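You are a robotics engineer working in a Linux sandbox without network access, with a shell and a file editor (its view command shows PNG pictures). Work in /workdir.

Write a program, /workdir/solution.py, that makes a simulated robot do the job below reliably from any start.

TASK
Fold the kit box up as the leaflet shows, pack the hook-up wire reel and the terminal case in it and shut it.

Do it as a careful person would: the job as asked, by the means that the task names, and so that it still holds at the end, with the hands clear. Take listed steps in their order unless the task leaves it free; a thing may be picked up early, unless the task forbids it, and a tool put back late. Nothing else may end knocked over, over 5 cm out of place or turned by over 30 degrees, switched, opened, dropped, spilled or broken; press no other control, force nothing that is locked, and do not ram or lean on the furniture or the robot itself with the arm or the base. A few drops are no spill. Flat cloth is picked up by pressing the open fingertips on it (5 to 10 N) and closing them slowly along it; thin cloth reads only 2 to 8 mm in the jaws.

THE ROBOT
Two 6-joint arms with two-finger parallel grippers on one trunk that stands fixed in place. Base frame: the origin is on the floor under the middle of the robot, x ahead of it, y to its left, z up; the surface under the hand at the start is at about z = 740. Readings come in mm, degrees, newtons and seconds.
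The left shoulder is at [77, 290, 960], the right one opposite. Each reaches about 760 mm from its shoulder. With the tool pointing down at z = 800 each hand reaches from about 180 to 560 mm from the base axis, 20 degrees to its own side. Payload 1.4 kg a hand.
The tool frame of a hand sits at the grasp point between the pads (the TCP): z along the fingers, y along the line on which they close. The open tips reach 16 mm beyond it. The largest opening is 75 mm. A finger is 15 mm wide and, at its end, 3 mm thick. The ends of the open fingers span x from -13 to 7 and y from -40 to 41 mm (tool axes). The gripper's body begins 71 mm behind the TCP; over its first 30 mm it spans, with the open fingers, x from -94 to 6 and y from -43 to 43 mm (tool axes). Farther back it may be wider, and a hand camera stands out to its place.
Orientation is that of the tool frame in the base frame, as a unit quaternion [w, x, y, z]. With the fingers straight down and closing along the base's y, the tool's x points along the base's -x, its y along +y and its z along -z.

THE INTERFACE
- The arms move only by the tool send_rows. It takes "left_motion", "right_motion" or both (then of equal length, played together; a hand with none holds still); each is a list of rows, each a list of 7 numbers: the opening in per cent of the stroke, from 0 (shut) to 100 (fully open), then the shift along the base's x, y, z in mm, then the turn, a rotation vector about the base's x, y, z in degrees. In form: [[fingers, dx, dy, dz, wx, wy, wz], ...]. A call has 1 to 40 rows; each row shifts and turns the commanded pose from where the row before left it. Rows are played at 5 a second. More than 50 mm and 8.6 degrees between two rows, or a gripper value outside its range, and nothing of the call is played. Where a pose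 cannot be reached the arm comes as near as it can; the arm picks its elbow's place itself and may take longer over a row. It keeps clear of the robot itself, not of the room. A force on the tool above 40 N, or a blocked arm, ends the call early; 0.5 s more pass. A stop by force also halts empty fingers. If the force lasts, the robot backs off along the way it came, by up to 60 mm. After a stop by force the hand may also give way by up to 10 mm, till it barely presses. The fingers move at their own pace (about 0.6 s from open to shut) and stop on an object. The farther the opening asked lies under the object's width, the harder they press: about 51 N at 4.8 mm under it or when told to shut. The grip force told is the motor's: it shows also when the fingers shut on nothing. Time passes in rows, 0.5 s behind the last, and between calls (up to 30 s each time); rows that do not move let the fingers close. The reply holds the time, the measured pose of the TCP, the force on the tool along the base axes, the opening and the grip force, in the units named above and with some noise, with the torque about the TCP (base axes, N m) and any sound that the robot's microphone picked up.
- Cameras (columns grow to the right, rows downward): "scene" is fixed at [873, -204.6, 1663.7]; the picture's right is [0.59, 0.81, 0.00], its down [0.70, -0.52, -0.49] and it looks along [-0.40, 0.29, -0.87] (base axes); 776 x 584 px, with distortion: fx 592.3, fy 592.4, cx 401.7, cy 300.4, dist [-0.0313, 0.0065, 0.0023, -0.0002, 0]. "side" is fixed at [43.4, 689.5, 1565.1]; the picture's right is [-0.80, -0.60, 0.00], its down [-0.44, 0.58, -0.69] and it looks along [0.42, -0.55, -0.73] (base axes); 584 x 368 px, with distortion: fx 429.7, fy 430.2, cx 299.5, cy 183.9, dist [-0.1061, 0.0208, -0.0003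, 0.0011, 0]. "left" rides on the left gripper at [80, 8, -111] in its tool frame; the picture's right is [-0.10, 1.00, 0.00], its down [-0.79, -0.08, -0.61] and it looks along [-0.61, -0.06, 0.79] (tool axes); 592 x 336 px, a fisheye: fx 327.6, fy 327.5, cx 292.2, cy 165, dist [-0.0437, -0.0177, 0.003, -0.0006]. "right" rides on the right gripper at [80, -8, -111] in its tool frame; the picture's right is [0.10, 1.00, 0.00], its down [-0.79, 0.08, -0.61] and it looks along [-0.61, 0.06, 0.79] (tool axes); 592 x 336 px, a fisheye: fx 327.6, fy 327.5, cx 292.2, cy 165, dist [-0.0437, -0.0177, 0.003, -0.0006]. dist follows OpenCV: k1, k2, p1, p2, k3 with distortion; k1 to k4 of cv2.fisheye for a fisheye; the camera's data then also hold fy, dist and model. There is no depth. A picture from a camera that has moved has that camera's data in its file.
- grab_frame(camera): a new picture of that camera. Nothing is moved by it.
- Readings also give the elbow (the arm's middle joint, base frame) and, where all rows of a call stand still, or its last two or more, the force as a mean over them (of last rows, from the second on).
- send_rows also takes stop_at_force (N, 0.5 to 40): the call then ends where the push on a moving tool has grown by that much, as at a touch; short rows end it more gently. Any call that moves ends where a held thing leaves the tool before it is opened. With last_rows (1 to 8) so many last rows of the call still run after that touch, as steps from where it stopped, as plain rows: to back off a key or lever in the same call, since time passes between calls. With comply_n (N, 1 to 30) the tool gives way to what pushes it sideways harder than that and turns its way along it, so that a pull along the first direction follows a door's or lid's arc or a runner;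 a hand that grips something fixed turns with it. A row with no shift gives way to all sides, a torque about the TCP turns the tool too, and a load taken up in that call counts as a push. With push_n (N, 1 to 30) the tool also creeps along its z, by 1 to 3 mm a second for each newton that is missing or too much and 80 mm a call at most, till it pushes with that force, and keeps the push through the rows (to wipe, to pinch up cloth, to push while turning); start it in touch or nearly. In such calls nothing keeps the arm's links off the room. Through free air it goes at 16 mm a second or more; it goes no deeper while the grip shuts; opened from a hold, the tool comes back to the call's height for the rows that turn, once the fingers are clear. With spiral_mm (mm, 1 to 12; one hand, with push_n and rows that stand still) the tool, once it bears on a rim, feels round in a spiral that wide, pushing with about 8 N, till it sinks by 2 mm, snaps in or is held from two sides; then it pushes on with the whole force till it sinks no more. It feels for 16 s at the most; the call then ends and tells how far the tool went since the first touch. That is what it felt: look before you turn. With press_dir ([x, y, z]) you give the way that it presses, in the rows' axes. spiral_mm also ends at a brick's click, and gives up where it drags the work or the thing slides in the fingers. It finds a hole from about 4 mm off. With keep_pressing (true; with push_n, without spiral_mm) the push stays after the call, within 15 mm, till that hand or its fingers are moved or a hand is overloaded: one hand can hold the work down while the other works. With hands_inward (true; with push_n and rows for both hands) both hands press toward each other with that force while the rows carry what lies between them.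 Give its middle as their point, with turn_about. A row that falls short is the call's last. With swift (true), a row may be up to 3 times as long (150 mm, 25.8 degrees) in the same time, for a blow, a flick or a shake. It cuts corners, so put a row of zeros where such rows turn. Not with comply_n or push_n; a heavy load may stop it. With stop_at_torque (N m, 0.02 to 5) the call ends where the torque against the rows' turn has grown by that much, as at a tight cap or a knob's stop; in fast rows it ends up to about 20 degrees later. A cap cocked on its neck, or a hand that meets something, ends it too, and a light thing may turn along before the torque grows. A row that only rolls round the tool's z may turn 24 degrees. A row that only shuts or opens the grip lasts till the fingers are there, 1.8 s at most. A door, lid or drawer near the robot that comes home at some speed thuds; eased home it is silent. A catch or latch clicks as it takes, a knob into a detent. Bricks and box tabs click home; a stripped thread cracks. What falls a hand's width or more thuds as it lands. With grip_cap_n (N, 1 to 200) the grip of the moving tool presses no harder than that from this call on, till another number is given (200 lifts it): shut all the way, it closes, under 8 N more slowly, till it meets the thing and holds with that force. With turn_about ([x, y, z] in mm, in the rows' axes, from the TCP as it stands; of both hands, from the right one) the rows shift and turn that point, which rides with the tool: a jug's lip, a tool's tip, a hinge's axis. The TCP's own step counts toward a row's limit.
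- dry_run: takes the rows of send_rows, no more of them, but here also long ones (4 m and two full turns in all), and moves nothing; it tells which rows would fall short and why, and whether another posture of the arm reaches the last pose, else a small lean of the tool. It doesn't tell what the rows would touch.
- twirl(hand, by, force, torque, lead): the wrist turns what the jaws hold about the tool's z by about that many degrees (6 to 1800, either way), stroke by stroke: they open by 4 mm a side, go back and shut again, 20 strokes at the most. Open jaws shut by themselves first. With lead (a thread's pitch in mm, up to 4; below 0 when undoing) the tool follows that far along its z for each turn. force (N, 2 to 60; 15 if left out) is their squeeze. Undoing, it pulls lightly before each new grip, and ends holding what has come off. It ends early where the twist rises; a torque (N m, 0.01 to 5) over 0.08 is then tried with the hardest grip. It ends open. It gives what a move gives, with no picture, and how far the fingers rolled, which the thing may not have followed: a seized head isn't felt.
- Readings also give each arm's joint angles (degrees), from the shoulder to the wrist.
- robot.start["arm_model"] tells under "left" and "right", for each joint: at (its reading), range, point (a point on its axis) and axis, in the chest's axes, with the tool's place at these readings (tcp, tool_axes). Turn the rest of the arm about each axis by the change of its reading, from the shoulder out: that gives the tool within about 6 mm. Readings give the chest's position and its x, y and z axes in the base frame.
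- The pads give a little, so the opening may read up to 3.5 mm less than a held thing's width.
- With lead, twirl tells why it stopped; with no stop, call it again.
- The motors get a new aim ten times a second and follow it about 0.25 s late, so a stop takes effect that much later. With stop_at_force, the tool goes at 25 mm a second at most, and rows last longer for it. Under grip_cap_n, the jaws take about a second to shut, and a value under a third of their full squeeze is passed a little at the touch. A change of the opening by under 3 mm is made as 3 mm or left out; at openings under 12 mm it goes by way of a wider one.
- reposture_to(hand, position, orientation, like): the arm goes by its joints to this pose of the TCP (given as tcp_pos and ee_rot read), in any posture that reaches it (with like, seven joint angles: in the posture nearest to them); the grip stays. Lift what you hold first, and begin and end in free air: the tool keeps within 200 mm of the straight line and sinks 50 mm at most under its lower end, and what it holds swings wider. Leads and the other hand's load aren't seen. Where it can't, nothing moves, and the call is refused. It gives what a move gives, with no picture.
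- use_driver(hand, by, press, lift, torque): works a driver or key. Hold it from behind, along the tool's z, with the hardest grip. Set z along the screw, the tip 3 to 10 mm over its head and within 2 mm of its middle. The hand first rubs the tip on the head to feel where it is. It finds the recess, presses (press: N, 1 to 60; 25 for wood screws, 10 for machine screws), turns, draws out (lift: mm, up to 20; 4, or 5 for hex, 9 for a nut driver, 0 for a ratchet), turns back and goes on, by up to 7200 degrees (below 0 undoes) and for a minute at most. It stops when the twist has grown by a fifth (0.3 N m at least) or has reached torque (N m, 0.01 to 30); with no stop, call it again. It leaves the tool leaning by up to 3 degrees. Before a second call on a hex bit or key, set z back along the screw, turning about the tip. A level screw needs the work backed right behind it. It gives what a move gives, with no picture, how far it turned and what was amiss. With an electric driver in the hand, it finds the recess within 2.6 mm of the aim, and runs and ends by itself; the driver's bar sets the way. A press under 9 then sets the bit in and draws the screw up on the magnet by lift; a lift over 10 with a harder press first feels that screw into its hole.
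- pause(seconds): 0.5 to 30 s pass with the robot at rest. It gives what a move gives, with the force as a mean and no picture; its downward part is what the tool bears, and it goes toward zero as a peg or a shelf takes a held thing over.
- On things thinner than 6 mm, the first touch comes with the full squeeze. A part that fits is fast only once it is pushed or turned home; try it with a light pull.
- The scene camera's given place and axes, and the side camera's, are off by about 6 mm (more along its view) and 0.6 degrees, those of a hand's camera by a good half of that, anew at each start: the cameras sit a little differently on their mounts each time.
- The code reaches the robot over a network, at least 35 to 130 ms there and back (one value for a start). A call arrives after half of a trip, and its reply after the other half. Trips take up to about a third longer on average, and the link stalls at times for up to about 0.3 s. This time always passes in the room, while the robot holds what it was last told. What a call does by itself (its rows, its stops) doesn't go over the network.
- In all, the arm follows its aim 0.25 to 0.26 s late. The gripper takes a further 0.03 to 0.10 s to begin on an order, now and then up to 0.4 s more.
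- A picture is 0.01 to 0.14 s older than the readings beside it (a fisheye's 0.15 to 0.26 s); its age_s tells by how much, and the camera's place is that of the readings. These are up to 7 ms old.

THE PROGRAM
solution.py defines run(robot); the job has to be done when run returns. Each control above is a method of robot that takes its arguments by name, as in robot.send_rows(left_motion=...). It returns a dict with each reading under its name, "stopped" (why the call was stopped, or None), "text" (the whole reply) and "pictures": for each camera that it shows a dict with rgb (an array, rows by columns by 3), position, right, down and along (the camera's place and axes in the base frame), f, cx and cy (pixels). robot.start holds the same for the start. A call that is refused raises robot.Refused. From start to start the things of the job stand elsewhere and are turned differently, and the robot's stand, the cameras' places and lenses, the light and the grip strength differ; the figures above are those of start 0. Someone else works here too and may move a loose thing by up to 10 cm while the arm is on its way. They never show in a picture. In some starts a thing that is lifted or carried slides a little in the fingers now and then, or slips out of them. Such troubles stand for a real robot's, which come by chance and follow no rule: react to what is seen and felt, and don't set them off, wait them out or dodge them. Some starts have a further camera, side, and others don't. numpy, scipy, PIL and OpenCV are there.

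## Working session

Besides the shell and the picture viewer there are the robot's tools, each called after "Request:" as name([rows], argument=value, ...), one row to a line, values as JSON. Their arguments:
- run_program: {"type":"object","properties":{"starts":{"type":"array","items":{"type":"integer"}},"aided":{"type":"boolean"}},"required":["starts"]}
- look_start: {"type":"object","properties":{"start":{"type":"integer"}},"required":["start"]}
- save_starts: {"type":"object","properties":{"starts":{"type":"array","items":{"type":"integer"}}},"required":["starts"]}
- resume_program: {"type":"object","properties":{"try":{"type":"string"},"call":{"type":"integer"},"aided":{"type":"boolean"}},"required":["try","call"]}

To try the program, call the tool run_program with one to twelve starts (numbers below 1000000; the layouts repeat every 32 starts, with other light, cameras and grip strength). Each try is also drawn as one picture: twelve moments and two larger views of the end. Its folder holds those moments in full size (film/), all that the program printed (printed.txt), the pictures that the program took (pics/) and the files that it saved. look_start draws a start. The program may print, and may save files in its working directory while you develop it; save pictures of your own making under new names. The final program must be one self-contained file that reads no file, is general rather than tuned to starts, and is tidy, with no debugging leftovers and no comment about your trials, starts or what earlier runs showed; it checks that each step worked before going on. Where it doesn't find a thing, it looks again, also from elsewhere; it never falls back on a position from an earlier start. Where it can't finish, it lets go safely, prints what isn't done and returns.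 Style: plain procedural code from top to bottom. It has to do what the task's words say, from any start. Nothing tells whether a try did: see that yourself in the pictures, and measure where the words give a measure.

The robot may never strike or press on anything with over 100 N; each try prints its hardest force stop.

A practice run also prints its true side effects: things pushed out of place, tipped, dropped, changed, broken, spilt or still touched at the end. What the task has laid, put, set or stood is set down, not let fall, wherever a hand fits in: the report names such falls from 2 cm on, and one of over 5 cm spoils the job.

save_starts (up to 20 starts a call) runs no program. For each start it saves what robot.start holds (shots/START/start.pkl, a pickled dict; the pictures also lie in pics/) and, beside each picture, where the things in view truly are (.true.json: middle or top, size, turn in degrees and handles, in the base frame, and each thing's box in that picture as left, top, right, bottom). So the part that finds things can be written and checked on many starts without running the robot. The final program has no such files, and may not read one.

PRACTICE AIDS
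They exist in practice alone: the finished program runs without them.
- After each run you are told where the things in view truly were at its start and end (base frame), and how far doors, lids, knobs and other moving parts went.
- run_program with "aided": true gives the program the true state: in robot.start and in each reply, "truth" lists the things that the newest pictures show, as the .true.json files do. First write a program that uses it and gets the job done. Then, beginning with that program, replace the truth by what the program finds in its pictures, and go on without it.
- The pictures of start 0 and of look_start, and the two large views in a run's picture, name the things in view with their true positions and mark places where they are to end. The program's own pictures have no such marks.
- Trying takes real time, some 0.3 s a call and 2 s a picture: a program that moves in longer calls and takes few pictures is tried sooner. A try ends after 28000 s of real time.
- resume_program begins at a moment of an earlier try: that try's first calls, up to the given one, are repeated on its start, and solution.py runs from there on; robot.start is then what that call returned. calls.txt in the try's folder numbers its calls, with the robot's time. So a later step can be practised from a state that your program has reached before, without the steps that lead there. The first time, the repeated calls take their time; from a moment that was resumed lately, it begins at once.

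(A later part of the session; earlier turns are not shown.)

```bash
cd /workdir && ls && cat core.py
```

```text
__pycache__
an.py
blk.py
c1.py
cam.py
clear.py
core.py
crop.py
dev.py
exp.py
exp1.py
fake.py
fk.py
kin.py
last.sh
lib.py
m.png
m1.py
m2.py
mont.py
old
opt1.py
opt2.py
pics
poses.json
runs
scan.py
shots
shots.py
sol_dev.py
sol_lid.py
solution.py
start0
t1.py
task.py
td.py
v
v.png
vis.py
from types import SimpleNamespace

import cv2
import numpy as np
from scipy.spatial.transform import Rotation

S = SimpleNamespace()
LEFT, RIGHT = 1, -1
NAME = {LEFT: "left", RIGHT: "right"}
TABLE = 740.0
RAD = np.pi / 180


class GiveUp(Exception):
    pass


# ---------------------------------------------------------------- geometry

def vec(*a):
    return np.array(a, float)


def unit(a):
    return np.asarray(a, float) / np.linalg.norm(a)


def turn(degrees):
    return Rotation.from_rotvec(np.asarray(degrees, float) * RAD).as_matrix()


def turn_of(R):
    return Rotation.from_matrix(R).as_rotvec() / RAD


def rx(a):
    return turn([a, 0, 0])


def ry(a):
    return turn([0, a, 0])


def rz(a):
    return turn([0, 0, a])


def cos(a):
    return np.cos(a * RAD)


def sin(a):
    return np.sin(a * RAD)


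DOWN = np.diag([-1.0, 1.0, -1.0])
TIP = vec(0, 0, 16)
APEX = vec(5.3, 39.4, 16)

# ---------------------------------------------------------------- the blank


def mirrored(outline):
    return [(u, -v) for u, v in outline[::-1]]


def whole(half):
    return half + mirrored(half)


SIDE = [(63.3, 81.5), (63.3, 129.4), (-63.3, 129.4), (-63.3, 81.5)]
FRONT_EAR = [(-63.3, 127.4), (-103, 127.4), (-122.3, 117.4), (-122.3, 84.2), (-63.3, 84.2)]
BACK_EAR = [(63.3, 84.2), (118.8, 84.2), (118.8, 117), (99, 127.4), (63.3, 127.4)]
WING = [(231, 77), (216.3, 116.9), (166, 116.9), (143, 105.2), (127.6, 92.7), (120.2, 77)]
INNER = [(-121.5, 78), (-166, 75.4), (-166, 62), (-169, 61), (-169, 29), (-166, 28)]
SLOT = [(-62.2, 26.2), (-62.2, 62.8), (-57.6, 62.8), (-57.6, 26.2)]
# panel: parent, point on the crease, axis of the crease, outline, numbers of its cut edges
PANELS = {
    "base": (None, (0, 0), (1, 0), whole([(66.6, 81.5), (-66.6, 81.5)]), []),
    "left side": ("base", (0, 81.5), (1, 0), SIDE, [1]),
    "right side": ("base", (0, -81.5), (-1, 0), mirrored(SIDE), [1]),
    "left front ear": ("left side", (-63.3, 0), (0, 1), FRONT_EAR, [0, 1, 2, 3]),
    "right front ear": ("right side", (-63.3, 0), (0, 1), mirrored(FRONT_EAR), [0, 1, 2, 3]),
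    "left back ear": ("left side", (63.3, 0), (0, -1), BACK_EAR, [0, 1, 2, 3]),
    "right back ear": ("right side", (63.3, 0), (0, -1), mirrored(BACK_EAR), [0, 1, 2, 3]),
    "front wall": ("base", (-66.6, 0), (0, 1), whole([(-66.6, 82), (-114.6, 82)]), [0, 2]),
    "wall top": ("front wall", (-114.6, 0), (0, 1), whole([(-114.6, 78), (-121.5, 78)]), [0, 2]),
    "inner wall": ("wall top", (-121.5, 0), (0, 1), whole(INNER), [0, 1, 3, 5, 7, 9, 10]),
    "back wall": ("base", (66.6, 0), (0, -1), whole([(114.5, 81), (66.6, 81)]), [0, 2]),
    "lid": ("back wall", (114.5, 0), (0, -1), whole([(237.6, 77), (114.5, 77)]), []),
    "left lid wing": ("lid", (0, 77), (1, 0), WING, [0, 1, 2, 3, 4]),
    "right lid wing": ("lid", (0, -77), (-1, 0), mirrored(WING), [0, 1, 2, 3, 4]),
    "lid flap": ("lid", (237.6, 0), (0, -1), whole([(277.5, 61), (237.6, 72)]), [0, 2, 3]),
}
PARTS = list(PANELS)


def edge_samples():
    """Points along the cut edges: panel, u, v and the edge's direction."""
    rows = []
    for k, (_, _, _, outline, cut) in enumerate(PANELS.values()):
        edges = [(outline[i], outline[(i + 1) % len(outline)]) for i in cut]
        if k == 0:
            edges = [(s[i], s[(i + 1) % 4]) for s in (SLOT, mirrored(SLOT)) for i in range(4)]
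        for a, b in edges:
            a, d = vec(*a), vec(*b) - a
            length = np.linalg.norm(d)
            n = max(1, int((length - 2) / 4))
            rows += [[k, *(a + unit(d) * (1 + (length - 2) * (i + 0.5) / n)), *unit(d)] for i in range(n)]
    return np.array(rows)


def half_planes(outline):
    p = cv2.convexHull(np.float32(outline))[:, 0]
    d = np.roll(p, -1, 0) - p
    n = np.c_[d[:, 1], -d[:, 0]] / np.linalg.norm(d, axis=1)[:, None]
    return np.c_[n, (n * p).sum(1)]


def creases_above(part):
    return [] if part == "base" else [part] + creases_above(PANELS[part][0])


SAMPLES = edge_samples()
OWNER = SAMPLES[:, 0].astype(int)
HULLS = [half_planes(p[3]) for p in PANELS.values()]
CARRIES = np.array([[a in creases_above(b) for a in PARTS] for b in PARTS])
CREASE_AT = np.array([[*p[1], 0.0] for p in PANELS.values()])
CREASE_AXIS = np.array([[*p[2], 0.0] for p in PANELS.values()])


def panel_frames(angles):
    """Rotation and origin of every panel in the box's frame."""
    folds = turn(CREASE_AXIS * angles[:, None])
    Rs, ts = [np.eye(3)], [vec(0, 0, 1.5)]
    for k in range(1, len(PARTS)):
        up = PARTS.index(PANELS[PARTS[k]][0])
        ts.append(ts[up] + Rs[up] @ (CREASE_AT[k] - folds[k] @ CREASE_AT[k]))
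        Rs.append(Rs[up] @ folds[k])
    return np.array(Rs), np.array(ts)


# ---------------------------------------------------------------- what is believed
# One Kalman state: for each arm its joint offsets, its stand's shift and its camera's
# mount; then the box's place and turn; then the angle of every crease.

ARM = {LEFT: 0, RIGHT: 15}
BOX = slice(30, 33)
FOLD = slice(33, 33 + len(PARTS))
ARM_SPREAD = [0.7, 0.7, 0.7, 3, 3, 3, 8, 8, 8, 2.5, 2.5, 2.5, 0.35, 0.35, 0.35]


def fold(part):
    return S.x[FOLD][PARTS.index(part)]


def believe(index, value, spread):
    S.x[index] = value
    S.P[index, :] = S.P[:, index] = 0
    S.P[index, index] = spread ** 2


def expect(part, angle, spread):
    believe(FOLD.start + PARTS.index(part), angle, spread)


def doubt_box(mm, degrees):
    S.P[BOX, BOX] += np.diag([mm, mm, degrees]) ** 2


def box_frame(x=None):
    cx, cy, yaw = (S.x if x is None else x)[BOX]
    return vec(cx, cy, TABLE), rz(yaw)


# ---------------------------------------------------------------- the arms

JOINTS = [0, 1, 3, 4, 5, 6]
STIFFNESS = vec(70, 70, 70, 10, 11, 10) * RAD
FLEX = vec(0.15, 0.05, 0.02, 0.75, 0, 0)
FRICTION = vec(0.25, 0.85, 0.5, 0.42, 0.41, 0.45)
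BACKLASH = vec(0.17, 0, 0, 0, 0, 0)


def joint_frames(h, q):
    """TCP, tool axes, and each joint's point and axis, for joint angles in degrees."""
    arm = S.arm[h]
    R, t, points, axes = np.eye(3), np.zeros(3), [], []
    for point, axis, Q in zip(arm.points, arm.axes, turn(arm.axes * (q - arm.at)[:, None])):
        points.append(R @ point + t)
        axes.append(R @ axis)
        t, R = t + R @ (point - Q @ point), R @ Q
    return R @ arm.tcp + t, R @ arm.tool, np.array(points), np.array(axes)


def forward(h, q):
    """Pose of the point between the fingertips, and its Jacobian (mm and degrees by degrees)."""
    p, R, points, axes = joint_frames(h, q)
    p = p + R @ TIP
    return p, R, np.vstack([np.cross(axes, p - points).T * RAD, axes.T])


def inverse(h, p, R, q):
    """Joint angles near q for a pose of the fingertips, and how far they miss it."""
    scale = vec(1, 1, 1, 5, 5, 5)
    for _ in range(30):
        p0, R0, J = forward(h, q)
        miss = np.r_[p - p0, turn_of(R @ R0.T)] * scale
        if np.abs(miss).max() < 0.005:
            break
        J = J * scale[:, None]
        step = np.linalg.solve(J.T @ J + 0.002 * np.eye(6), J.T @ miss)
        q = q + step * min(1, 20 / np.abs(step).max())
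    return q, np.linalg.norm(miss)


def read_pose(h):
    w, x, y, z = S.reply[NAME[h] + "_ee_rot"]
    R = Rotation.from_quat([x, y, z, w]).as_matrix()
    return vec(*S.reply[NAME[h] + "_tcp_pos"]) + R @ TIP, R


def read_joints(h):
    return inverse(h, *read_pose(h), vec(*S.reply[NAME[h] + "_joint angles"])[JOINTS])[0]


def true_pose(h, q, x=None):
    """Where the fingertips really are when the motors read q."""
    x = (S.x if x is None else x)[ARM[h]:]
    p, R, _ = forward(h, q + x[:6] - S.arm[h].slack)
    return p + x[6:9], R


def width_of(h):
    return S.reply[NAME[h] + "_gripper_width"]


def take_readings(h):
    """Makes the measured pose the wanted one, as the robot does after a stop."""
    arm = S.arm[h]
    arm.q, arm.sent = read_joints(h), read_pose(h)
    arm.wrench, arm.slack = np.zeros(6), np.zeros(6)


def set_up(robot):
    S.robot, S.reply, S.arm = robot, robot.start, {}
    S.x = np.zeros(FOLD.stop)
    S.P = np.diag(np.r_[ARM_SPREAD, ARM_SPREAD, 10, 10, 3, np.full(len(PARTS), 0.01)] ** 2)
    chest = vec(*robot.start["chest position"])
    for h, name in NAME.items():
        model = robot.start["arm_model"][name]
        axes = np.array(model["axis"])[JOINTS]
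        S.arm[h] = SimpleNamespace(
            at=vec(*model["at"])[JOINTS], range=np.array(model["range"])[JOINTS],
            points=np.array(model["point"])[JOINTS] + chest, axes=axes / np.linalg.norm(axes, axis=1)[:, None],
            tcp=vec(*model["tcp"]) + chest, tool=Rotation.from_matrix(np.array(model["tool_axes"]).T).as_matrix(),
            width=min(75.0, width_of(h)), heading=np.zeros(6), seen_at=np.zeros(6))
        take_readings(h)


def way(point, R, width, force=(0, 0, 0), finger=0, torque=(0, 0, 0), side=LEFT, frame=None):
    """A waypoint, given in the box's frame and mirrored for side=RIGHT.

    point is the middle between the fingertips, or the tip of finger +1 or -1; force acts there."""
    origin, B = frame or box_frame()
    M = np.diag([1.0, side, 1.0])
    lever = R @ vec(0, finger * width / 2, 0)
    torque = np.cross(lever / 1000, force) + torque
    return (origin + B @ M @ (point - lever), B @ M @ R @ M, width,
            np.r_[B @ M @ force, side * B @ M @ torque])


ROOM = (np.zeros(3), np.eye(3))


def here(h):
    arm = S.arm[h]
    return (*true_pose(h, arm.q), arm.width, arm.wrench)


def rows_to(h, p, R, width, wrench):
    """Rows that aim the soft joints past a pose by their friction and by the load they are to bear."""
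    arm, x = S.arm[h], S.x[ARM[h]:]
    before = arm.q + x[:6] - arm.slack
    q, miss = inverse(h, p - x[6:9], R, before)
    if miss > 2 or np.any(q - x[:6] < arm.range[:, 0] - 3) or np.any(q - x[:6] > arm.range[:, 1] + 3):
        raise GiveUp(f"the {NAME[h]} hand can't reach {p.round()}")
    J = forward(h, q)[2]
    torque = J[:3].T @ wrench[:3] / RAD / 1000 + J[3:].T @ wrench[3:]
    arm.heading = np.clip(arm.heading + (q - before) / 0.1, -1, 1)
    arm.slack = FLEX * torque + BACKLASH * np.tanh((torque + 0.3 * arm.heading) / 0.1)
    arm.q, arm.width, arm.wrench = q - x[:6] + arm.slack, width, wrench
    p, R, _ = forward(h, arm.q + FRICTION * arm.heading + torque / STIFFNESS)
    shift = p - R @ TIP - (arm.sent[0] - arm.sent[1] @ TIP)
    row = np.r_[width / 0.75, shift, turn_of(R @ arm.sent[1].T)]
    arm.sent = p, R
    return row


def move(paths, speed=25, spin=6, ramp=4, rest=0, **options):
    """Moves one hand or both along waypoints; speed, spin and ramp are mm, degrees and N a row."""
    rows = {h: [] for h in paths}
    for goals in zip(*paths.values()):
        legs = {h: (here(h), goal) for h, goal in zip(paths, goals)}
        n = max(int(np.ceil(max(np.linalg.norm(b[0] - a[0]) / speed, np.linalg.norm(turn_of(b[1] @ a[1].T)) / spin,
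                                np.linalg.norm(b[3][:3] - a[3][:3]) / ramp, 1e-3))) for a, b in legs.values())
        for t in np.arange(1, n + 1) / n:
            step = {h: rows_to(h, a[0] + (b[0] - a[0]) * t, turn(turn_of(b[1] @ a[1].T) * t) @ a[1],
                               a[2] + (b[2] - a[2]) * t, a[3] + (b[3] - a[3]) * t) for h, (a, b) in legs.items()}
            parts = 1 + int(max(max(np.linalg.norm(r[1:4]) / 48, np.linalg.norm(r[4:]) / 8.3) for r in step.values()))
            for h, r in step.items():
                rows[h] += [[float(np.clip(r[0], 0, 100)), *(r[1:] / parts).tolist()]] * parts
    for h in paths:
        rows[h] += [rows[h][-1][:1] + [0.0] * 6] * rest
    for first in range(0, len(next(iter(rows.values()))), 40):
        S.reply = S.robot.send_rows(**{NAME[h] + "_motion": r[first:first + 40] for h, r in rows.items()}, **options)
        if S.reply["stopped"]:
            for h in paths:
                take_readings(h)
            return False
    return True


def lag(h):
    """How far the fingertips are from where they are wanted, in the box's frame."""
    return box_frame()[1].T @ (true_pose(h, read_joints(h))[0] - here(h)[0])


# ---------------------------------------------------------------- seeing

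def lens(cam, X):
    x, y, z = X[..., 0], X[..., 1], X[..., 2]
    k = cam["dist"]
    if cam["model"] == "fisheye":
        r = np.hypot(x, y) + 1e-9
        th = np.minimum(np.arctan2(r, z), 1.4)
        d = th * np.polyval([k[3], k[2], k[1], k[0], 1], th * th) / r
        a, b = x * d, y * d
    else:
        x, y = x / z, y / z
        r2 = x * x + y * y
        s = np.polyval([k[4], k[1], k[0], 1], r2)
        a = x * s + 2 * k[2] * x * y + k[3] * (r2 + 2 * x * x)
        b = y * s + k[2] * (r2 + 2 * y * y) + 2 * k[3] * x * y
    return np.stack([cam["f"] * a + cam["cx"], cam["fy"] * b + cam["cy"]], -1)


def picture(source):
    """A new picture of a hand's camera or of a fixed one."""
    name = NAME.get(source, source)
    cam = dict(S.robot.grab_frame(camera=name)["pictures"][name], hand=source if source in NAME else None)
    cam["eye"] = vec(*cam["position"])
    cam["axes"] = Rotation.from_matrix(np.array([cam["right"], cam["down"], cam["along"]]).T).as_matrix()
    cam["soft"] = cv2.GaussianBlur(cam["rgb"].astype(np.float32), (0, 0), 0.7)
    if cam["hand"]:
        p, R = read_pose(source)
        cam.update(q=read_joints(source), mount=(R.T @ (cam["eye"] - p), R.T @ cam["axes"]), width=width_of(source))
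    return cam


def mount_of(cam, x):
    x = x[ARM[cam["hand"]]:]
    return cam["mount"][0] + x[9:12], turn(x[12:15]) @ cam["mount"][1]


def camera_in_room(cam, x):
    if not cam["hand"]:
        return cam["eye"], cam["axes"]
    p, R = true_pose(cam["hand"], cam["q"], x)
    eye, axes = mount_of(cam, x)
    return p + R @ eye, R @ axes


def camera_in_box(cam, x):
    (origin, B), (eye, axes) = box_frame(x), camera_in_room(cam, x)
    return B.T @ (eye - origin), B.T @ axes


def find_fingertips(cam):
    """Fixes a hand camera's mount by the two open fingertips, seen against the card."""
    def predict(x):
        eye, axes = mount_of(cam, x)
        return lens(cam, (np.array([APEX * [1, -1, 1], APEX]) - TIP - eye) @ axes).ravel()

    seen = []
    for px in predict(S.x).reshape(2, 2):
        x0, y0 = np.int32(px) - [35, 28]
        light = cv2.resize(cam["soft"][y0:y0 + 70, x0:x0 + 70].max(2), None, fx=4, fy=4)
        dark, bright = np.percentile(light[180:], 8), np.median(light[:100])
        _, labels, stats, _ = cv2.connectedComponentsWithStats(np.uint8(light < (dark + bright) / 2))
        if bright < 1.7 * dark or len(stats) < 2:
            return False
        ys, xs = np.nonzero(labels == 1 + np.argmax(stats[1:, 4]))
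        top = ys < ys.min() + 12
        seen += [x0 + xs[top].mean() / 4 - 0.375, y0 + ys[top].mean() / 4 - 0.375]
    miss = seen - predict(S.x)
    H = np.array([predict(S.x + 0.1 * e) - predict(S.x) for e in np.eye(len(S.x))]).T / 0.1
    spread = H @ S.P @ H.T + 0.8 ** 2 * np.eye(4)
    if miss @ np.linalg.solve(spread, miss) > 25:
        return False
    gain = S.P @ H.T @ np.linalg.inv(spread)
    S.x, S.P = S.x + gain @ miss, S.P - gain @ H @ S.P
    return True


def covered(Rs, ts, eye, P, own):
    """Which points have another panel in front of them, and which have one behind them."""
    front, behind = np.zeros(len(P), bool), np.zeros(len(P), bool)
    for k, hull in enumerate(HULLS):
        e = Rs[k].T @ (eye - ts[k])
        D = (P - ts[k]) @ Rs[k] - e
        t = (np.sign(e[2]) * 1.5 - e[2]) / np.where(abs(D[:, 2]) < 1e-6, 1e-6, D[:, 2])
        hit = (((e[:2] + D[:, :2] * t[:, None]) @ hull[:, :2].T - hull[:, 2]).max(1) < 0.5) & (own != k) & (t > 0)
        front |= hit & (t < 0.99)
        behind |= hit & (t > 1.01)
    return front, behind


def edges_in_view(cam, eye, axes, angles):
    """The edge samples that a camera should show, with their pixels and outward normals."""
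    Rs, ts = panel_frames(angles)
    R = Rs[OWNER]
    face = np.sign(((eye - ts[OWNER]) * R[:, :, 2]).sum(1))
    local = np.c_[SAMPLES[:, 1:3], 1.5 * face]
    P = np.einsum("nij,nj->ni", R, local) + ts[OWNER]
    along = np.einsum("nij,nj->ni", R[:, :, :2], SAMPLES[:, 3:5])
    px = lens(cam, (P - eye) @ axes)
    d = lens(cam, (P + along - eye) @ axes) - px
    out = lens(cam, (P + np.cross(along, R[:, :, 2]) - eye) @ axes) - px
    normal = np.c_[d[:, 1], -d[:, 0]] / (np.linalg.norm(d, axis=1)[:, None] + 1e-9)
    normal *= np.sign((normal * out).sum(1))[:, None]
    sight = (eye - P) / np.linalg.norm(eye - P, axis=1)[:, None]
    front, behind = covered(Rs, ts, eye, P, OWNER)
    ok = ~front & np.all((px > 3) & (px < vec(*cam["rgb"].shape[1::-1]) - 4), axis=1)
    ok &= (abs((sight * R[:, :, 2]).sum(1)) > 0.15) & (((P - eye) @ axes)[:, 2] > 20)
    return SimpleNamespace(owner=OWNER[ok], local=local[ok], px=px[ok], normal=normal[ok], on_card=behind[ok])


def seek_edges(cam, view, reach):
    """Searches along each normal for the card's edge; gives where it is and whether it was found."""
    steps = np.arange(-reach - 5, reach + 6)
    X = np.float32(view.px[:, None] + view.normal[:, None] * steps[None, :, None])
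    across = np.float32(view.normal[:, ::-1] * [1, -1])[:, None]
    red, green, blue = np.moveaxis(sum(
        cv2.remap(cam["soft"], X + across * j, None, cv2.INTER_LINEAR, borderMode=cv2.BORDER_REPLICATE)
        for j in (-1, 0, 1)) / 3, 2, 0)
    warm = (red - blue) / (red + blue + 10)
    card = (warm > 0.11) & (warm < 0.5) & (green > blue) & (green > 0.66 * red) & (red > 45)
    finger = (warm < 0.11) & (warm > -0.07) & (red + green + blue < 200)
    tone = red - 0.4 * blue

    def at(A, j):
        return A[:, 5 + j:len(steps) - 5 + j]

    drop = (at(tone, -1) - at(tone, 1)) / (at(tone, -3) + 15)
    drop = np.where(view.on_card[:, None], np.maximum(drop, -0.7 * drop), drop)
    drop = drop * (at(card, -3) & ~(at(finger, 3) & at(finger, 5)))
    best = np.argmax(drop * np.exp(-0.5 * (steps[5:-5] / (0.9 * reach)) ** 2), 1)
    i, j = np.arange(len(best)), np.clip(best, 1, 2 * reach - 1)
    a, b, c = drop[i, j - 1], drop[i, j], drop[i, j + 1]
    offset = j - reach + np.clip(0.5 * (a - c) / np.minimum(a - 2 * b + c, -1e-6), -1, 1)
    return view.px + view.normal * offset[:, None], (b > 0.12) & (best == j)


def fit_box(cam, reaches=(12, 8, 5, 3, 3), wobble=1.0):
    """Fits the box's edges in a picture. Gives the new state, its covariance and the edges that match."""
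    n = len(S.x)
    prior = np.zeros((n + 6, n + 6))
    prior[:n, :n] = S.P
    prior[n:, n:] = np.diag(np.repeat([0.4, 0.08] if cam["hand"] else [6, 0.6], 3) * wobble) ** 2
    weight0, x0 = np.linalg.inv(prior), np.r_[S.x, np.zeros(6)]

    def camera(x):
        eye, axes = camera_in_box(cam, x)
        return eye + x[n:n + 3], turn(x[n + 3:]) @ axes

    x, moves = x0.copy(), np.zeros((6, n + 6))
    eye, axes = camera(x)
    for i in [*range(FOLD.start), *range(n, n + 6)]:
        e, a = camera(x + 0.01 * np.eye(n + 6)[i])
        moves[:, i] = np.r_[e - eye, turn_of(a @ axes.T)] / 0.01
    for reach in reaches:
        view = edges_in_view(cam, *camera(x), x[FOLD])
        if len(view.px) < 10:
            return S.x, S.P, view.owner[:0], view.owner
        seen, found = seek_edges(cam, view, reach)
        for _ in range(4):
            (eye, axes), (Rs, ts) = camera(x), panel_frames(x[FOLD])
            P = np.einsum("nij,nj->ni", Rs[view.owner], view.local) + ts[view.owner]
            px = lens(cam, (P - eye) @ axes)
            miss = ((seen - px) * view.normal).sum(1)
            G = np.stack([((lens(cam, (P + 0.1 * e - eye) @ axes) - px) * view.normal).sum(1) for e in np.eye(3)], 1) / 0.1
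            H = -np.c_[G, np.cross(P - eye, G) * RAD] @ moves
            pivots, hinges = np.einsum("kij,kj->ki", Rs, CREASE_AT) + ts, np.einsum("kij,kj->ki", Rs, CREASE_AXIS)
            H[:, FOLD] = (np.cross(P[:, None] - pivots, G[:, None]) * hinges).sum(2) * CARRIES[view.owner] * RAD
            w = found / (1 + (miss / (reach / 4)) ** 2) / (0.4 * reach) ** 2
            weight = weight0 + H.T @ (H * w[:, None])
            x = x + np.linalg.solve(weight, H.T @ (w * miss) + weight0 @ (x0 - x))
    cam["fitted"] = camera(x)
    return x[:n], np.linalg.inv(weight)[:n, :n], view.owner[found & (abs(miss) < 1.5)], view.owner


def look(h, reaches=(12, 8, 5, 3, 3)):
    """Takes a picture with a hand's camera and corrects the state by it."""
    cam, arm, first = picture(h), S.arm[h], ARM[h]
    drift = np.minimum(abs(cam["q"] - arm.seen_at), 40) * vec(0.001, 0.001, 0.001, 0.004, 0.004, 0.004)
    S.P[first:first + 6, first:first + 6] += np.diag(drift ** 2)
    arm.seen_at = cam["q"]
    S.x, S.P, cam["matched"], cam["expected"] = fit_box(cam, reaches, 1 + np.linalg.norm(arm.wrench[:3]) / 4)
    return cam
```

```bash
cd /workdir && cat task.py && cat dev.py && cat solution.py
```

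```text
from core import *

BENCH = vec(428, 0, 0)
WIDE = (30, 20, 12, 8, 5, 3, 3)
SPRING = 20


def part(side, name):
    return f"{NAME[side]} {name}"


def lean(out=0, back=0, roll=0):
    """Tool axes for the left hand: its top leans out to its own side and back toward the robot,
    and its body is rolled toward the other hand."""
    return rx(-out) @ ry(-back) @ rz(-roll) @ DOWN


def corner_drop(R, width=0):
    """How far the lowest corner of the fingertips lies under their middle."""
    return 5.5 * abs(R[2, 0]) + (width / 2 + 3) * abs(R[2, 1])


def park(h):
    return way(vec(280, 300, 930), DOWN, 75, side=h, frame=ROOM)


def raised(h, mm):
    p, R, width, _ = here(h)
    return p + [0, 0, mm], R, width, np.zeros(6)


def relax(h):
    """A waypoint where the hand really is, without any push."""
    return (*true_pose(h, read_joints(h)), S.arm[h].width, np.zeros(6))


def survey():
    for h in (LEFT, RIGHT):
        move({-h: [park(-h)], h: [way(vec(0, 0, 150), lean(back=10), 75, side=h)]}, speed=35, rest=1)
        find_fingertips(look(h, WIDE))
        for p, R in (((-30, 40, 90), lean(20, 0, 80)), ((20, -10, 70), lean(0, 25, -20)), ((-40, 0, 70), lean(25, 10, 30))):
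            move({h: [way(vec(*p), R, 75, side=h)]}, speed=35, spin=8, rest=1)
            find_fingertips(look(h))


def centre_blank():
    """Slides the blank under two fingertips to where both hands reach all of it."""
    def finger(h, spot, height, force=(0, 0, 0)):
        away = spot - S.arm[h].points[0]
        R = rz(np.arctan2(away[1], away[0]) / RAD) @ lean(back=22)
        return way(spot + [0, 0, height + corner_drop(R)], R, 0, force, frame=ROOM)

    for _ in range(14):
        (origin, B), off = box_frame(), BENCH - S.x[BOX]
        if np.linalg.norm(off[:2]) < 7 and abs(off[2]) < 4:
            return
        grips = {h: vec(-35, 85 * h, 3) for h in NAME}
        spots = {h: origin + B @ g for h, g in grips.items()}
        needs = {h: vec(*BENCH[:2], TABLE) + rz(BENCH[2]) @ g - spots[h] for h, g in grips.items()}
        share = min(1, 35 / max(np.linalg.norm(d) for d in needs.values()))
        off = off * share
        shifts = {h: origin + [*off[:2], 0] + rz(off[2]) @ B @ g - spots[h] for h, g in grips.items()}
        ends = {h: spots[h] + shifts[h] * (1.25 + 8 / (np.linalg.norm(shifts[h]) + 2)) for h in NAME}
        pull = {h: 3.5 * shifts[h] / (np.linalg.norm(shifts[h]) + 2) - [0, 0, 6] for h in NAME}
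        move({h: [finger(h, spots[h], 60), finger(h, spots[h], 10)] for h in NAME})
        move({h: [finger(h, spots[h], 0), finger(h, spots[h], 0, pull[h]), finger(h, ends[h], 0, pull[h]),
                  finger(h, ends[h], 0)] for h in NAME}, speed=6)
        move({h: [finger(h, ends[h], 90)] for h in NAME}, rest=1)
        S.x[BOX] += off
        doubt_box(8, 3)
        look(LEFT, WIDE)
        look(RIGHT)
    raise GiveUp("the blank doesn't slide into reach")


def press_base(h, force=18):
    """Holds the base down with the shut fingertips."""
    R = lean(out=28, back=10)
    spot = vec(3, 16, 3 + corner_drop(R))
    move({h: [way(spot + [0, 0, 80], R, 0, side=h), way(spot + [0, 0, 10], R, 0, side=h)]})
    move({h: [way(spot, R, 0, side=h), way(spot, R, 0, (0, 0, -force), side=h)]}, speed=5)


def lift_off(h):
    p, R, width, _ = here(h)
    move({h: [(p, R, width, np.zeros(6)), raised(h, 90)]})


def set_after(angle):
    """The angle that a crease springs back to from a fold this far."""
    return 0.55 * (angle - 10)


def fold_for(angle):
    return angle / 0.55 + 10


def flap_of(h, name):
    """A flap that is creased to the base. In its own frame it lies along y, seen as by the left hand."""
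    origin, B = box_frame()
    if name == "front wall":
        return SimpleNamespace(name=name, length=99.4, torque=0.23, tilt=15, stance=rz(-90) @ ACROSS, finger=-1,
                               frame=(origin + B @ vec(-66.6, 20 * h, 1.5), B @ rz(90 * h)))
    return SimpleNamespace(name=name, length=48, torque=0.18, tilt=25, stance=DOWN, finger=1, frame=(origin + B @ vec(0, 81.5 * h, 1.5), B))


ACROSS = lean(out=27, roll=90)


def on_flap(angle, r):
    """A point on a flap's outer face, and the directions along it and across it."""
    radial, normal = vec(0, cos(angle), sin(angle)), vec(0, -sin(angle), cos(angle))
    return r * radial - 1.5 * normal, radial, normal


def prise(h, flap):
    """Lifts a flat flap by the friction of one pad on its edge, till its crease takes a set."""
    R, need = rx(-8) @ flap.stance, 1600 * flap.torque / flap.length

    def pad(angle, push=0, lift=0, gap=0, height=0):
        point, radial, normal = on_flap(angle, flap.length + gap)
        return way(point + [0, 0, height + 5.5 * abs(R[2, 0])], R, 40, lift * normal - push * radial, flap.finger, side=h, frame=flap.frame)

    move({h: [pad(0, gap=8, height=70), pad(0, gap=8, height=14)]}, rest=1)
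    look(h)
    push = 1.92 * need
    move({h: [pad(0, 0, -2.5, gap=8), pad(0, 1, -2.5), pad(0, push, -2), pad(7, push, need / 3), pad(14, push, need / 1.5), pad(21, push, need),
              pad(27, push, need), pad(33, 0.9 * push, 0.8 * need)]}, speed=5)
    probe("prised")
    move({h: [pad(15, push / 3, 0), pad(12, gap=12)]}, speed=5)
    expect(flap.name, 12, 6)
    move({h: [pad(12, gap=12, height=30)]}, rest=1)
    look(h, WIDE)


def swing(h, at, start, ends, force):
    """Bends a crease along its arc, suiting the push to how far the finger trails.

    at(angle, force) is the pushing finger's waypoint. Tells whether the finger stayed on the card."""
    angle = start
    for end in ends:
        arc = np.linspace(angle, end, int((end - angle) / 10) + 2)[1:]
        if not move({h: [at(a, force * min(1, (a - start) / (fold_for(max(0, start)) - start))) for a in arc]}, speed=7, rest=1):
            return False
        trail = -lag(h) @ box_frame()[1].T @ unit(here(h)[3][:3])
        note(f"swing {end:.0f} force {force:.1f} trail {trail:.1f}", h)
        if abs(trail) > 15:
            return False
        angle, force = end, max(0.3, force + 0.1 * trail)
    return True


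def bend(h, flap, goal, hold=0):
    """Bends a flap that stands clear of the table over to an angle, with one pad behind it."""
    R, start = rx(-flap.tilt) @ flap.stance, fold(flap.name)
    depth = min(16, (on_flap(start, flap.length)[0][2] - 5.5 * abs(R[2, 0])) / cos(flap.tilt))

    def pad(angle, force, gap=0):
        point, radial, normal = on_flap(angle, flap.length)
        point = point - vec(0, sin(flap.tilt), cos(flap.tilt)) * depth if angle < 90 - flap.tilt else point - radial * depth
        force *= np.interp(angle, [55, 70], [1 - depth / flap.length, 1])
        push = force * (normal - radial * np.interp(angle, [10, 30, 60], [1.2, 0.6, 0]))
        return way(point + [0, gap, 0], R, 35, push, flap.finger, side=h, frame=flap.frame)

    move({h: [pad(start, 0, gap=12)]}, speed=10)
    force = 1000 * flap.torque / (flap.length - depth)
    swing(h, pad, start, [a for a in (100, 125) if a < goal] + [goal], 0.9 * force)
    if hold:
        move({h: [pad(goal, hold)]}, ramp=2)
        S.robot.pause(seconds=7)
    probe("over")
    back = set_after(goal) * (1.16 if hold else 1)
    move({h: [pad(a, force * (a - back) / (goal - back)) for a in np.linspace(goal, back, 5)[1:]] + [pad(back - 8, 0, gap=12)]}, speed=12)
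    expect(flap.name, back, 5)


def view_side(h):
    move({h: [raised(h, 30), way(vec(0, 110, 90), lean(out=35, roll=80), 75, side=h)]}, spin=8, rest=1)
    doubt_box(2, 1)
    look(h, WIDE)


def fold_sides():
    for h in (LEFT, RIGHT):
        move({h: [way(vec(0, 130, 110), lean(out=8), 40, side=h)]})
        press_base(-h)
        side = flap_of(h, part(h, "side"))
        prise(h, side)
        bend(h, side, 70)
        look(h, WIDE)
        bend(h, side, 142, hold=11)
        view_side(h)
        lift_off(-h)


def bulge(R, normal, rise):
    """How far the shut fingers stand out from their tips' middle toward a wall that reaches up by rise."""
    corners = np.array([[x, y, 0] for x in (-5.5, 5.5) for y in (-3, 3)]) @ R.T
    edges = np.array([[-0.76, 0, -1], [-0.76, 0, -1], [0, -0.28, -1], [0, 0.28, -1]]) @ R.T
    return (np.r_[corners, corners + edges * (rise - corners[:, 2:]) / edges[:, 2:]] @ normal).max()


def push_ear(h, end, goal):
    """Swings the ear at the front (end=-1) or back (end=1) of a side inward.

    The finger begins low on the ear, where it doesn't tip the side over."""
    name = part(h, "front ear" if end < 0 else "back ear")
    start = fold(name)

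    def tip(angle, force, gap=0, height=0):
        R = lean(out=np.interp(angle, [40, 130], [30, 10]), back=np.interp(angle, [20, 80], [12, 33] if end < 0 else [15, 0]))
        radial, normal = vec(end * cos(angle), -sin(angle), 0), vec(-end * sin(angle), -cos(angle), 0)
        z = np.interp(angle, [0, 30, 70, 100], [9, 15, 26, 29] if end < 0 else [9, 13, 19, 22])
        point = vec(63.3 * end, 82, z + height) + 45 * radial - (1.5 + bulge(R, normal, 45 - z) + gap) * normal
        return way(point, R, 0, force * (normal + radial * np.interp(angle, [90, 120], [0, 0.6])), side=h)

    move({h: [tip(start, 0, 15, 60), tip(start, 0, 15, 10), tip(start, 0, 10)]}, speed=15, spin=8)
    move({h: [tip(10, 2), tip(25, 2)]}, speed=7)
    for a in (50, 75, 100, 120, goal):
        move({h: [tip(a - 10, 1.2), tip(a, 1.2)]}, speed=7, rest=1)
        probe(str(a))
    S.robot.pause(seconds=6)
    probe("held")
    back = set_after(goal) * 1.16
    move({h: [tip(a, 0) for a in (goal - 20, back + 15, back)] + [tip(back, 0, 6, 50)]}, speed=12, rest=1)
    probe("free")
    expect(name, back, 6)


def right_side(h):
    """Stands a side upright again that its ears have drawn outward."""
    R = lean(out=30)
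    move({h: [way(vec(0, 115, 80), R, 0, side=h), way(vec(0, 115, 36), R, 0, side=h)]}, speed=15, spin=8)
    move({h: [way(vec(0, 85, 36), R, 0, (0, -2.5, 0), side=h)]}, speed=7, rest=1)
    probe("pushed")
    move({h: [way(vec(0, 105, 40), R, 0, side=h)]}, speed=10, rest=1)
    probe("free")


def fold_ears():
    for h in (RIGHT, LEFT):
        move({h: [way(vec(0, 130, 110), lean(out=27), 0, side=h)]})
        press_base(-h, force=14)
        for end in (-1, 1):
            push_ear(h, end, 140)
        right_side(h)
        view_side(h)
        lift_off(-h)


def raise_front():
    h = LEFT
    flap = flap_of(h, "front wall")
    move({h: [way(vec(-120, 60, 110), ACROSS, 40, side=h)]}, spin=8)
    press_base(-h, force=20)
    prise(h, flap)
    bend(h, flap, 92)
    move({h: [raised(h, 40)]}, rest=1)
    look(h, WIDE)


def on_inner(wall, top, inner, r):
    """A point on the inner wall's outer face, and the direction into that face."""
    angles = np.cumsum([wall, top, inner])
    normal = vec(sin(angles[2]), 0, cos(angles[2]))
    return vec(-66.6 - cos(angles) @ [48, 6.9, r], 22, 1.5 + sin(angles) @ [48, 6.9, r]) - 1.5 * normal, normal


def roll_front():
    h = LEFT
    start = fold("front wall")

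    def tip(wall, top, inner, force, width=52, gap=0):
        point, normal = on_inner(wall, top, inner, 31)
        slope = wall + top + inner
        R = ry(-np.interp(slope, [50, 90, 180], [17, 22, 3])) @ ACROSS
        edge = np.interp(slope, [160, 200], [3, 0]) + np.interp(slope, [40, 85], [12, 0])
        return way(point - [edge + gap, 0, -2], R, width, force * normal, finger=1, side=h)

    p, *rest = tip(start, 0, 0, 0, 14, gap=8)
    move({h: [(p + [0, 0, 60], *rest), (p, *rest)]}, speed=15)
    for stage in ([(start, 0, 0, 0, 14), (70, 3, 3, 1.2, 14), (88, 5, 5, 3, 26)], [(90, 15, 8, 8, 38), (90, 30, 8, 6.5)], [(90, 50, 8, 5.5), (90, 70, 8, 5.5)],
                  [(90, 90, 8, 5.5)], [(90, 93, 20, 9)], [(90, 93, 35, 8, 47)], [(90, 93, 50, 7, 39)], [(90, 93, 65, 7, 30)], [(90, 93, 80, 7, 20)]):
        move({h: [tip(*a) for a in stage]}, speed=5, rest=1)
        probe(str(stage[-1]))
    p, R, *_ = tip(90, 90, 90, 0, 10)
    move({h: [(p, R, 0, np.zeros(6))]}, speed=3, rest=4)
    probe("squeezed")
    move({h: [(p, R, 40, np.zeros(6))]}, rest=2)
    move({h: [way(vec(-64, 45, 65), ACROSS, 40, side=h), way(vec(-70, 70, 110), ACROSS, 40, side=h)]}, rest=1)
    probe("free")
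    look(h)
    lift_off(-h)


def probe(tag):
    pass


def note(*a):
    pass
"""dev harness: logging, checkpoints, truth"""
import pickle,os,sys,time,traceback,copy
import numpy as np, cv2
import core
from core import *
np.set_printoptions(precision=1,suppress=True,linewidth=250)
D=SimpleNamespace(n=0,truth={},tn={},cams=[],t0=time.time())
def say(*a):
    with open('out.txt','a') as f: print(*a,file=f)
class Proxy:
    def __init__(s,r): s.r=r; s.start=r.start; s.Refused=r.Refused
    def __getattr__(s,k):
        f=getattr(s.r,k)
        def g(**kw):
            r=f(**kw); D.n+=1
            for t in r.get('truth',[]) if k=='grab_frame' else []: D.truth[t['name']]=t; D.tn[t['name']]=D.n
            if k!='grab_frame':
                extra=[l[:260] for l in r['text'].split('\n') if not l.startswith(('time','left_','right_','chest','left joints','right joints','stops so far'))]
                if extra: say(f'[{D.n}] !!',extra)
                if 'out of reach' in r['text'] and D.strict: raise RuntimeError('short')
            return r
        return g
def short(p): return ''.join(w[0] for w in p.split())
def tangles(since=0):
    return {n[8:]:t['now'] for n,t in D.truth.items() if 'now' in t and D.tn[n]>=since}
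def tbox():
    b=D.truth['kit box']; return np.array([*b['centre'][:2],b['yaw']+90])
def truth(*cams,tag=''):
    n0=D.n+1
    for c in cams or ('scene',): keep(core.picture(c),tag)
    b=D.truth.get('kit box',{})
    T={short(k):v for k,v in sorted(tangles(n0).items())}; T['box']=(*b.get('centre'),b.get('yaw',0)+90,b.get('tilt'))
    say(f'      T',' '.join(f'{k}={v}' for k,v in T.items() if np.abs(np.subtract(v,D.said.get(k,0))).max()>0.7)); D.said.update({k:v for k,v in T.items() if np.abs(np.subtract(v,D.said.get(k,0))).max()>0.7})
def keep(cam,tag):
    c={k:v for k,v in cam.items() if k not in('soft','rgb')}
    D.cams.append(dict(n=D.n,tag=tag,cam=c,x=S.x.copy(),P=S.P.copy(),slack={h:a.slack.copy() for h,a in S.arm.items()},ang=tangles(D.n),truth={k:v for k,v in D.truth.items() if D.tn[k]==D.n},reply={k:v for k,v in S.reply.items() if k not in('pictures','truth','text','arm_model')}))
def show(tag,*hs):
    o=f'[{D.n}] {tag}'; c,B=box_frame()
    for h in hs:
        p,R=true_pose(h,read_joints(h))
        o+=f' {NAME[h][0]}: tip{B.T@(p-c)} lag{lag(h)} F{B.T@np.array(S.reply[NAME[h]+"_contact_force"])} w{width_of(h)}'
    say(o)
def use_truth(box=False):
    for p,a in tangles().items(): expect(p,a,0.5)
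    if box:
        for i,v in enumerate(tbox()): believe(30+i,v,0.7)
def checkpoint(name):
    st={k:v for k,v in vars(S).items() if k not in('robot','reply')}
    st['reply']={k:v for k,v in S.reply.items() if k not in('pictures','truth')}
    pickle.dump((D.n,st,D.truth,D.tn),open(f'ck_{name}.pkl','wb')); say(f'== checkpoint {name} call {D.n} t={S.reply["time"]} cpu={time.process_time():.0f}')
def run_steps(robot,steps,resume=None,stop=None):
    robot=Proxy(robot); names=[f.__name__ for f in steps]; first=0
    if resume:
        run,name=resume[:2]; D.n,st,D.truth,D.tn=pickle.load(open(f'/workdir/runs/{run}/ck_{name}.pkl','rb')); vars(S).update(st); S.robot=robot
        first=names.index(resume[2]) if len(resume)>2 else names.index(name)+1
    else:
        set_up(robot)
        for t in robot.start.get('truth',[]): D.truth[t['name']]=t; D.tn[t['name']]=0
    try:
        for f in steps[first:]:
            f(); checkpoint(f.__name__)
            if f.__name__==stop: break
    except Exception: say(traceback.format_exc()[-900:])
    pickle.dump((D.cams,S.arm),open('cams.pkl','wb'))
def draw(cam,eye,axes,angles,s=2):
    im=cv2.resize(cam['rgb'][...,::-1],None,fx=s,fy=s,interpolation=cv2.INTER_CUBIC)
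    for p in edges_in_view(cam,eye,axes,angles).px: cv2.circle(im,tuple(np.int32((p+.5)*s*16-8)),18,(0,0,255),-1,shift=4)
    return im
def hook(task):
    """logs every look; with D.fix the true crease angles replace the seen ones"""
    def lk(h,*a,**kw):
        x0,P0=S.x.copy(),S.P.copy(); cam=core.look(h,*a,**kw); keep(cam,'look'); D.cams[-1].update(x0=x0,P0=P0)
        T=tangles(D.n); sd=np.sqrt(np.diag(S.P))[FOLD]
        o=' '.join(f'{short(p)}={fold(p):.0f}~{sd[k]:.0f}/{T.get(p,"?")}' for k,p in enumerate(PARTS) if sd[k]>0.6 or abs(fold(p)-T.get(p,fold(p)))>1 or np.sqrt(np.diag(P0))[FOLD][k]>2)
        say(f'[{D.n}]   look {NAME[h][0]} {len(cam["matched"])}/{len(cam["expected"])} box',S.x[BOX],'err',S.x[BOX]-tbox() if D.tn.get('kit box')==D.n else '',o)
        if D.fix:
            for p,a in T.items():
                if abs(fold(p)-a)>1: expect(p,a,0.5)
        return cam
    def probe(tag): show(tag,*[h for h in NAME if S.arm[h].wrench[2]>-13 and true_pose(h,S.arm[h].q)[0][2]<920]); truth('scene',tag=tag)
    task.look=lk; task.probe=probe; task.note=lambda t,*h: show('  '+t,*h)
D.fix=True; D.strict=True; D.said={}
import sys; sys.path.insert(0,'/workdir')
from dev import *
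import task, exp
hook(task)
def fixb(): truth('scene'); use_truth(True)
def run(robot):
    run_steps(robot,[fixb,exp.lower_lid,exp.tuck_flap,exp.tuck_face],resume=('040_start0','fold_flap','fixb'))
```

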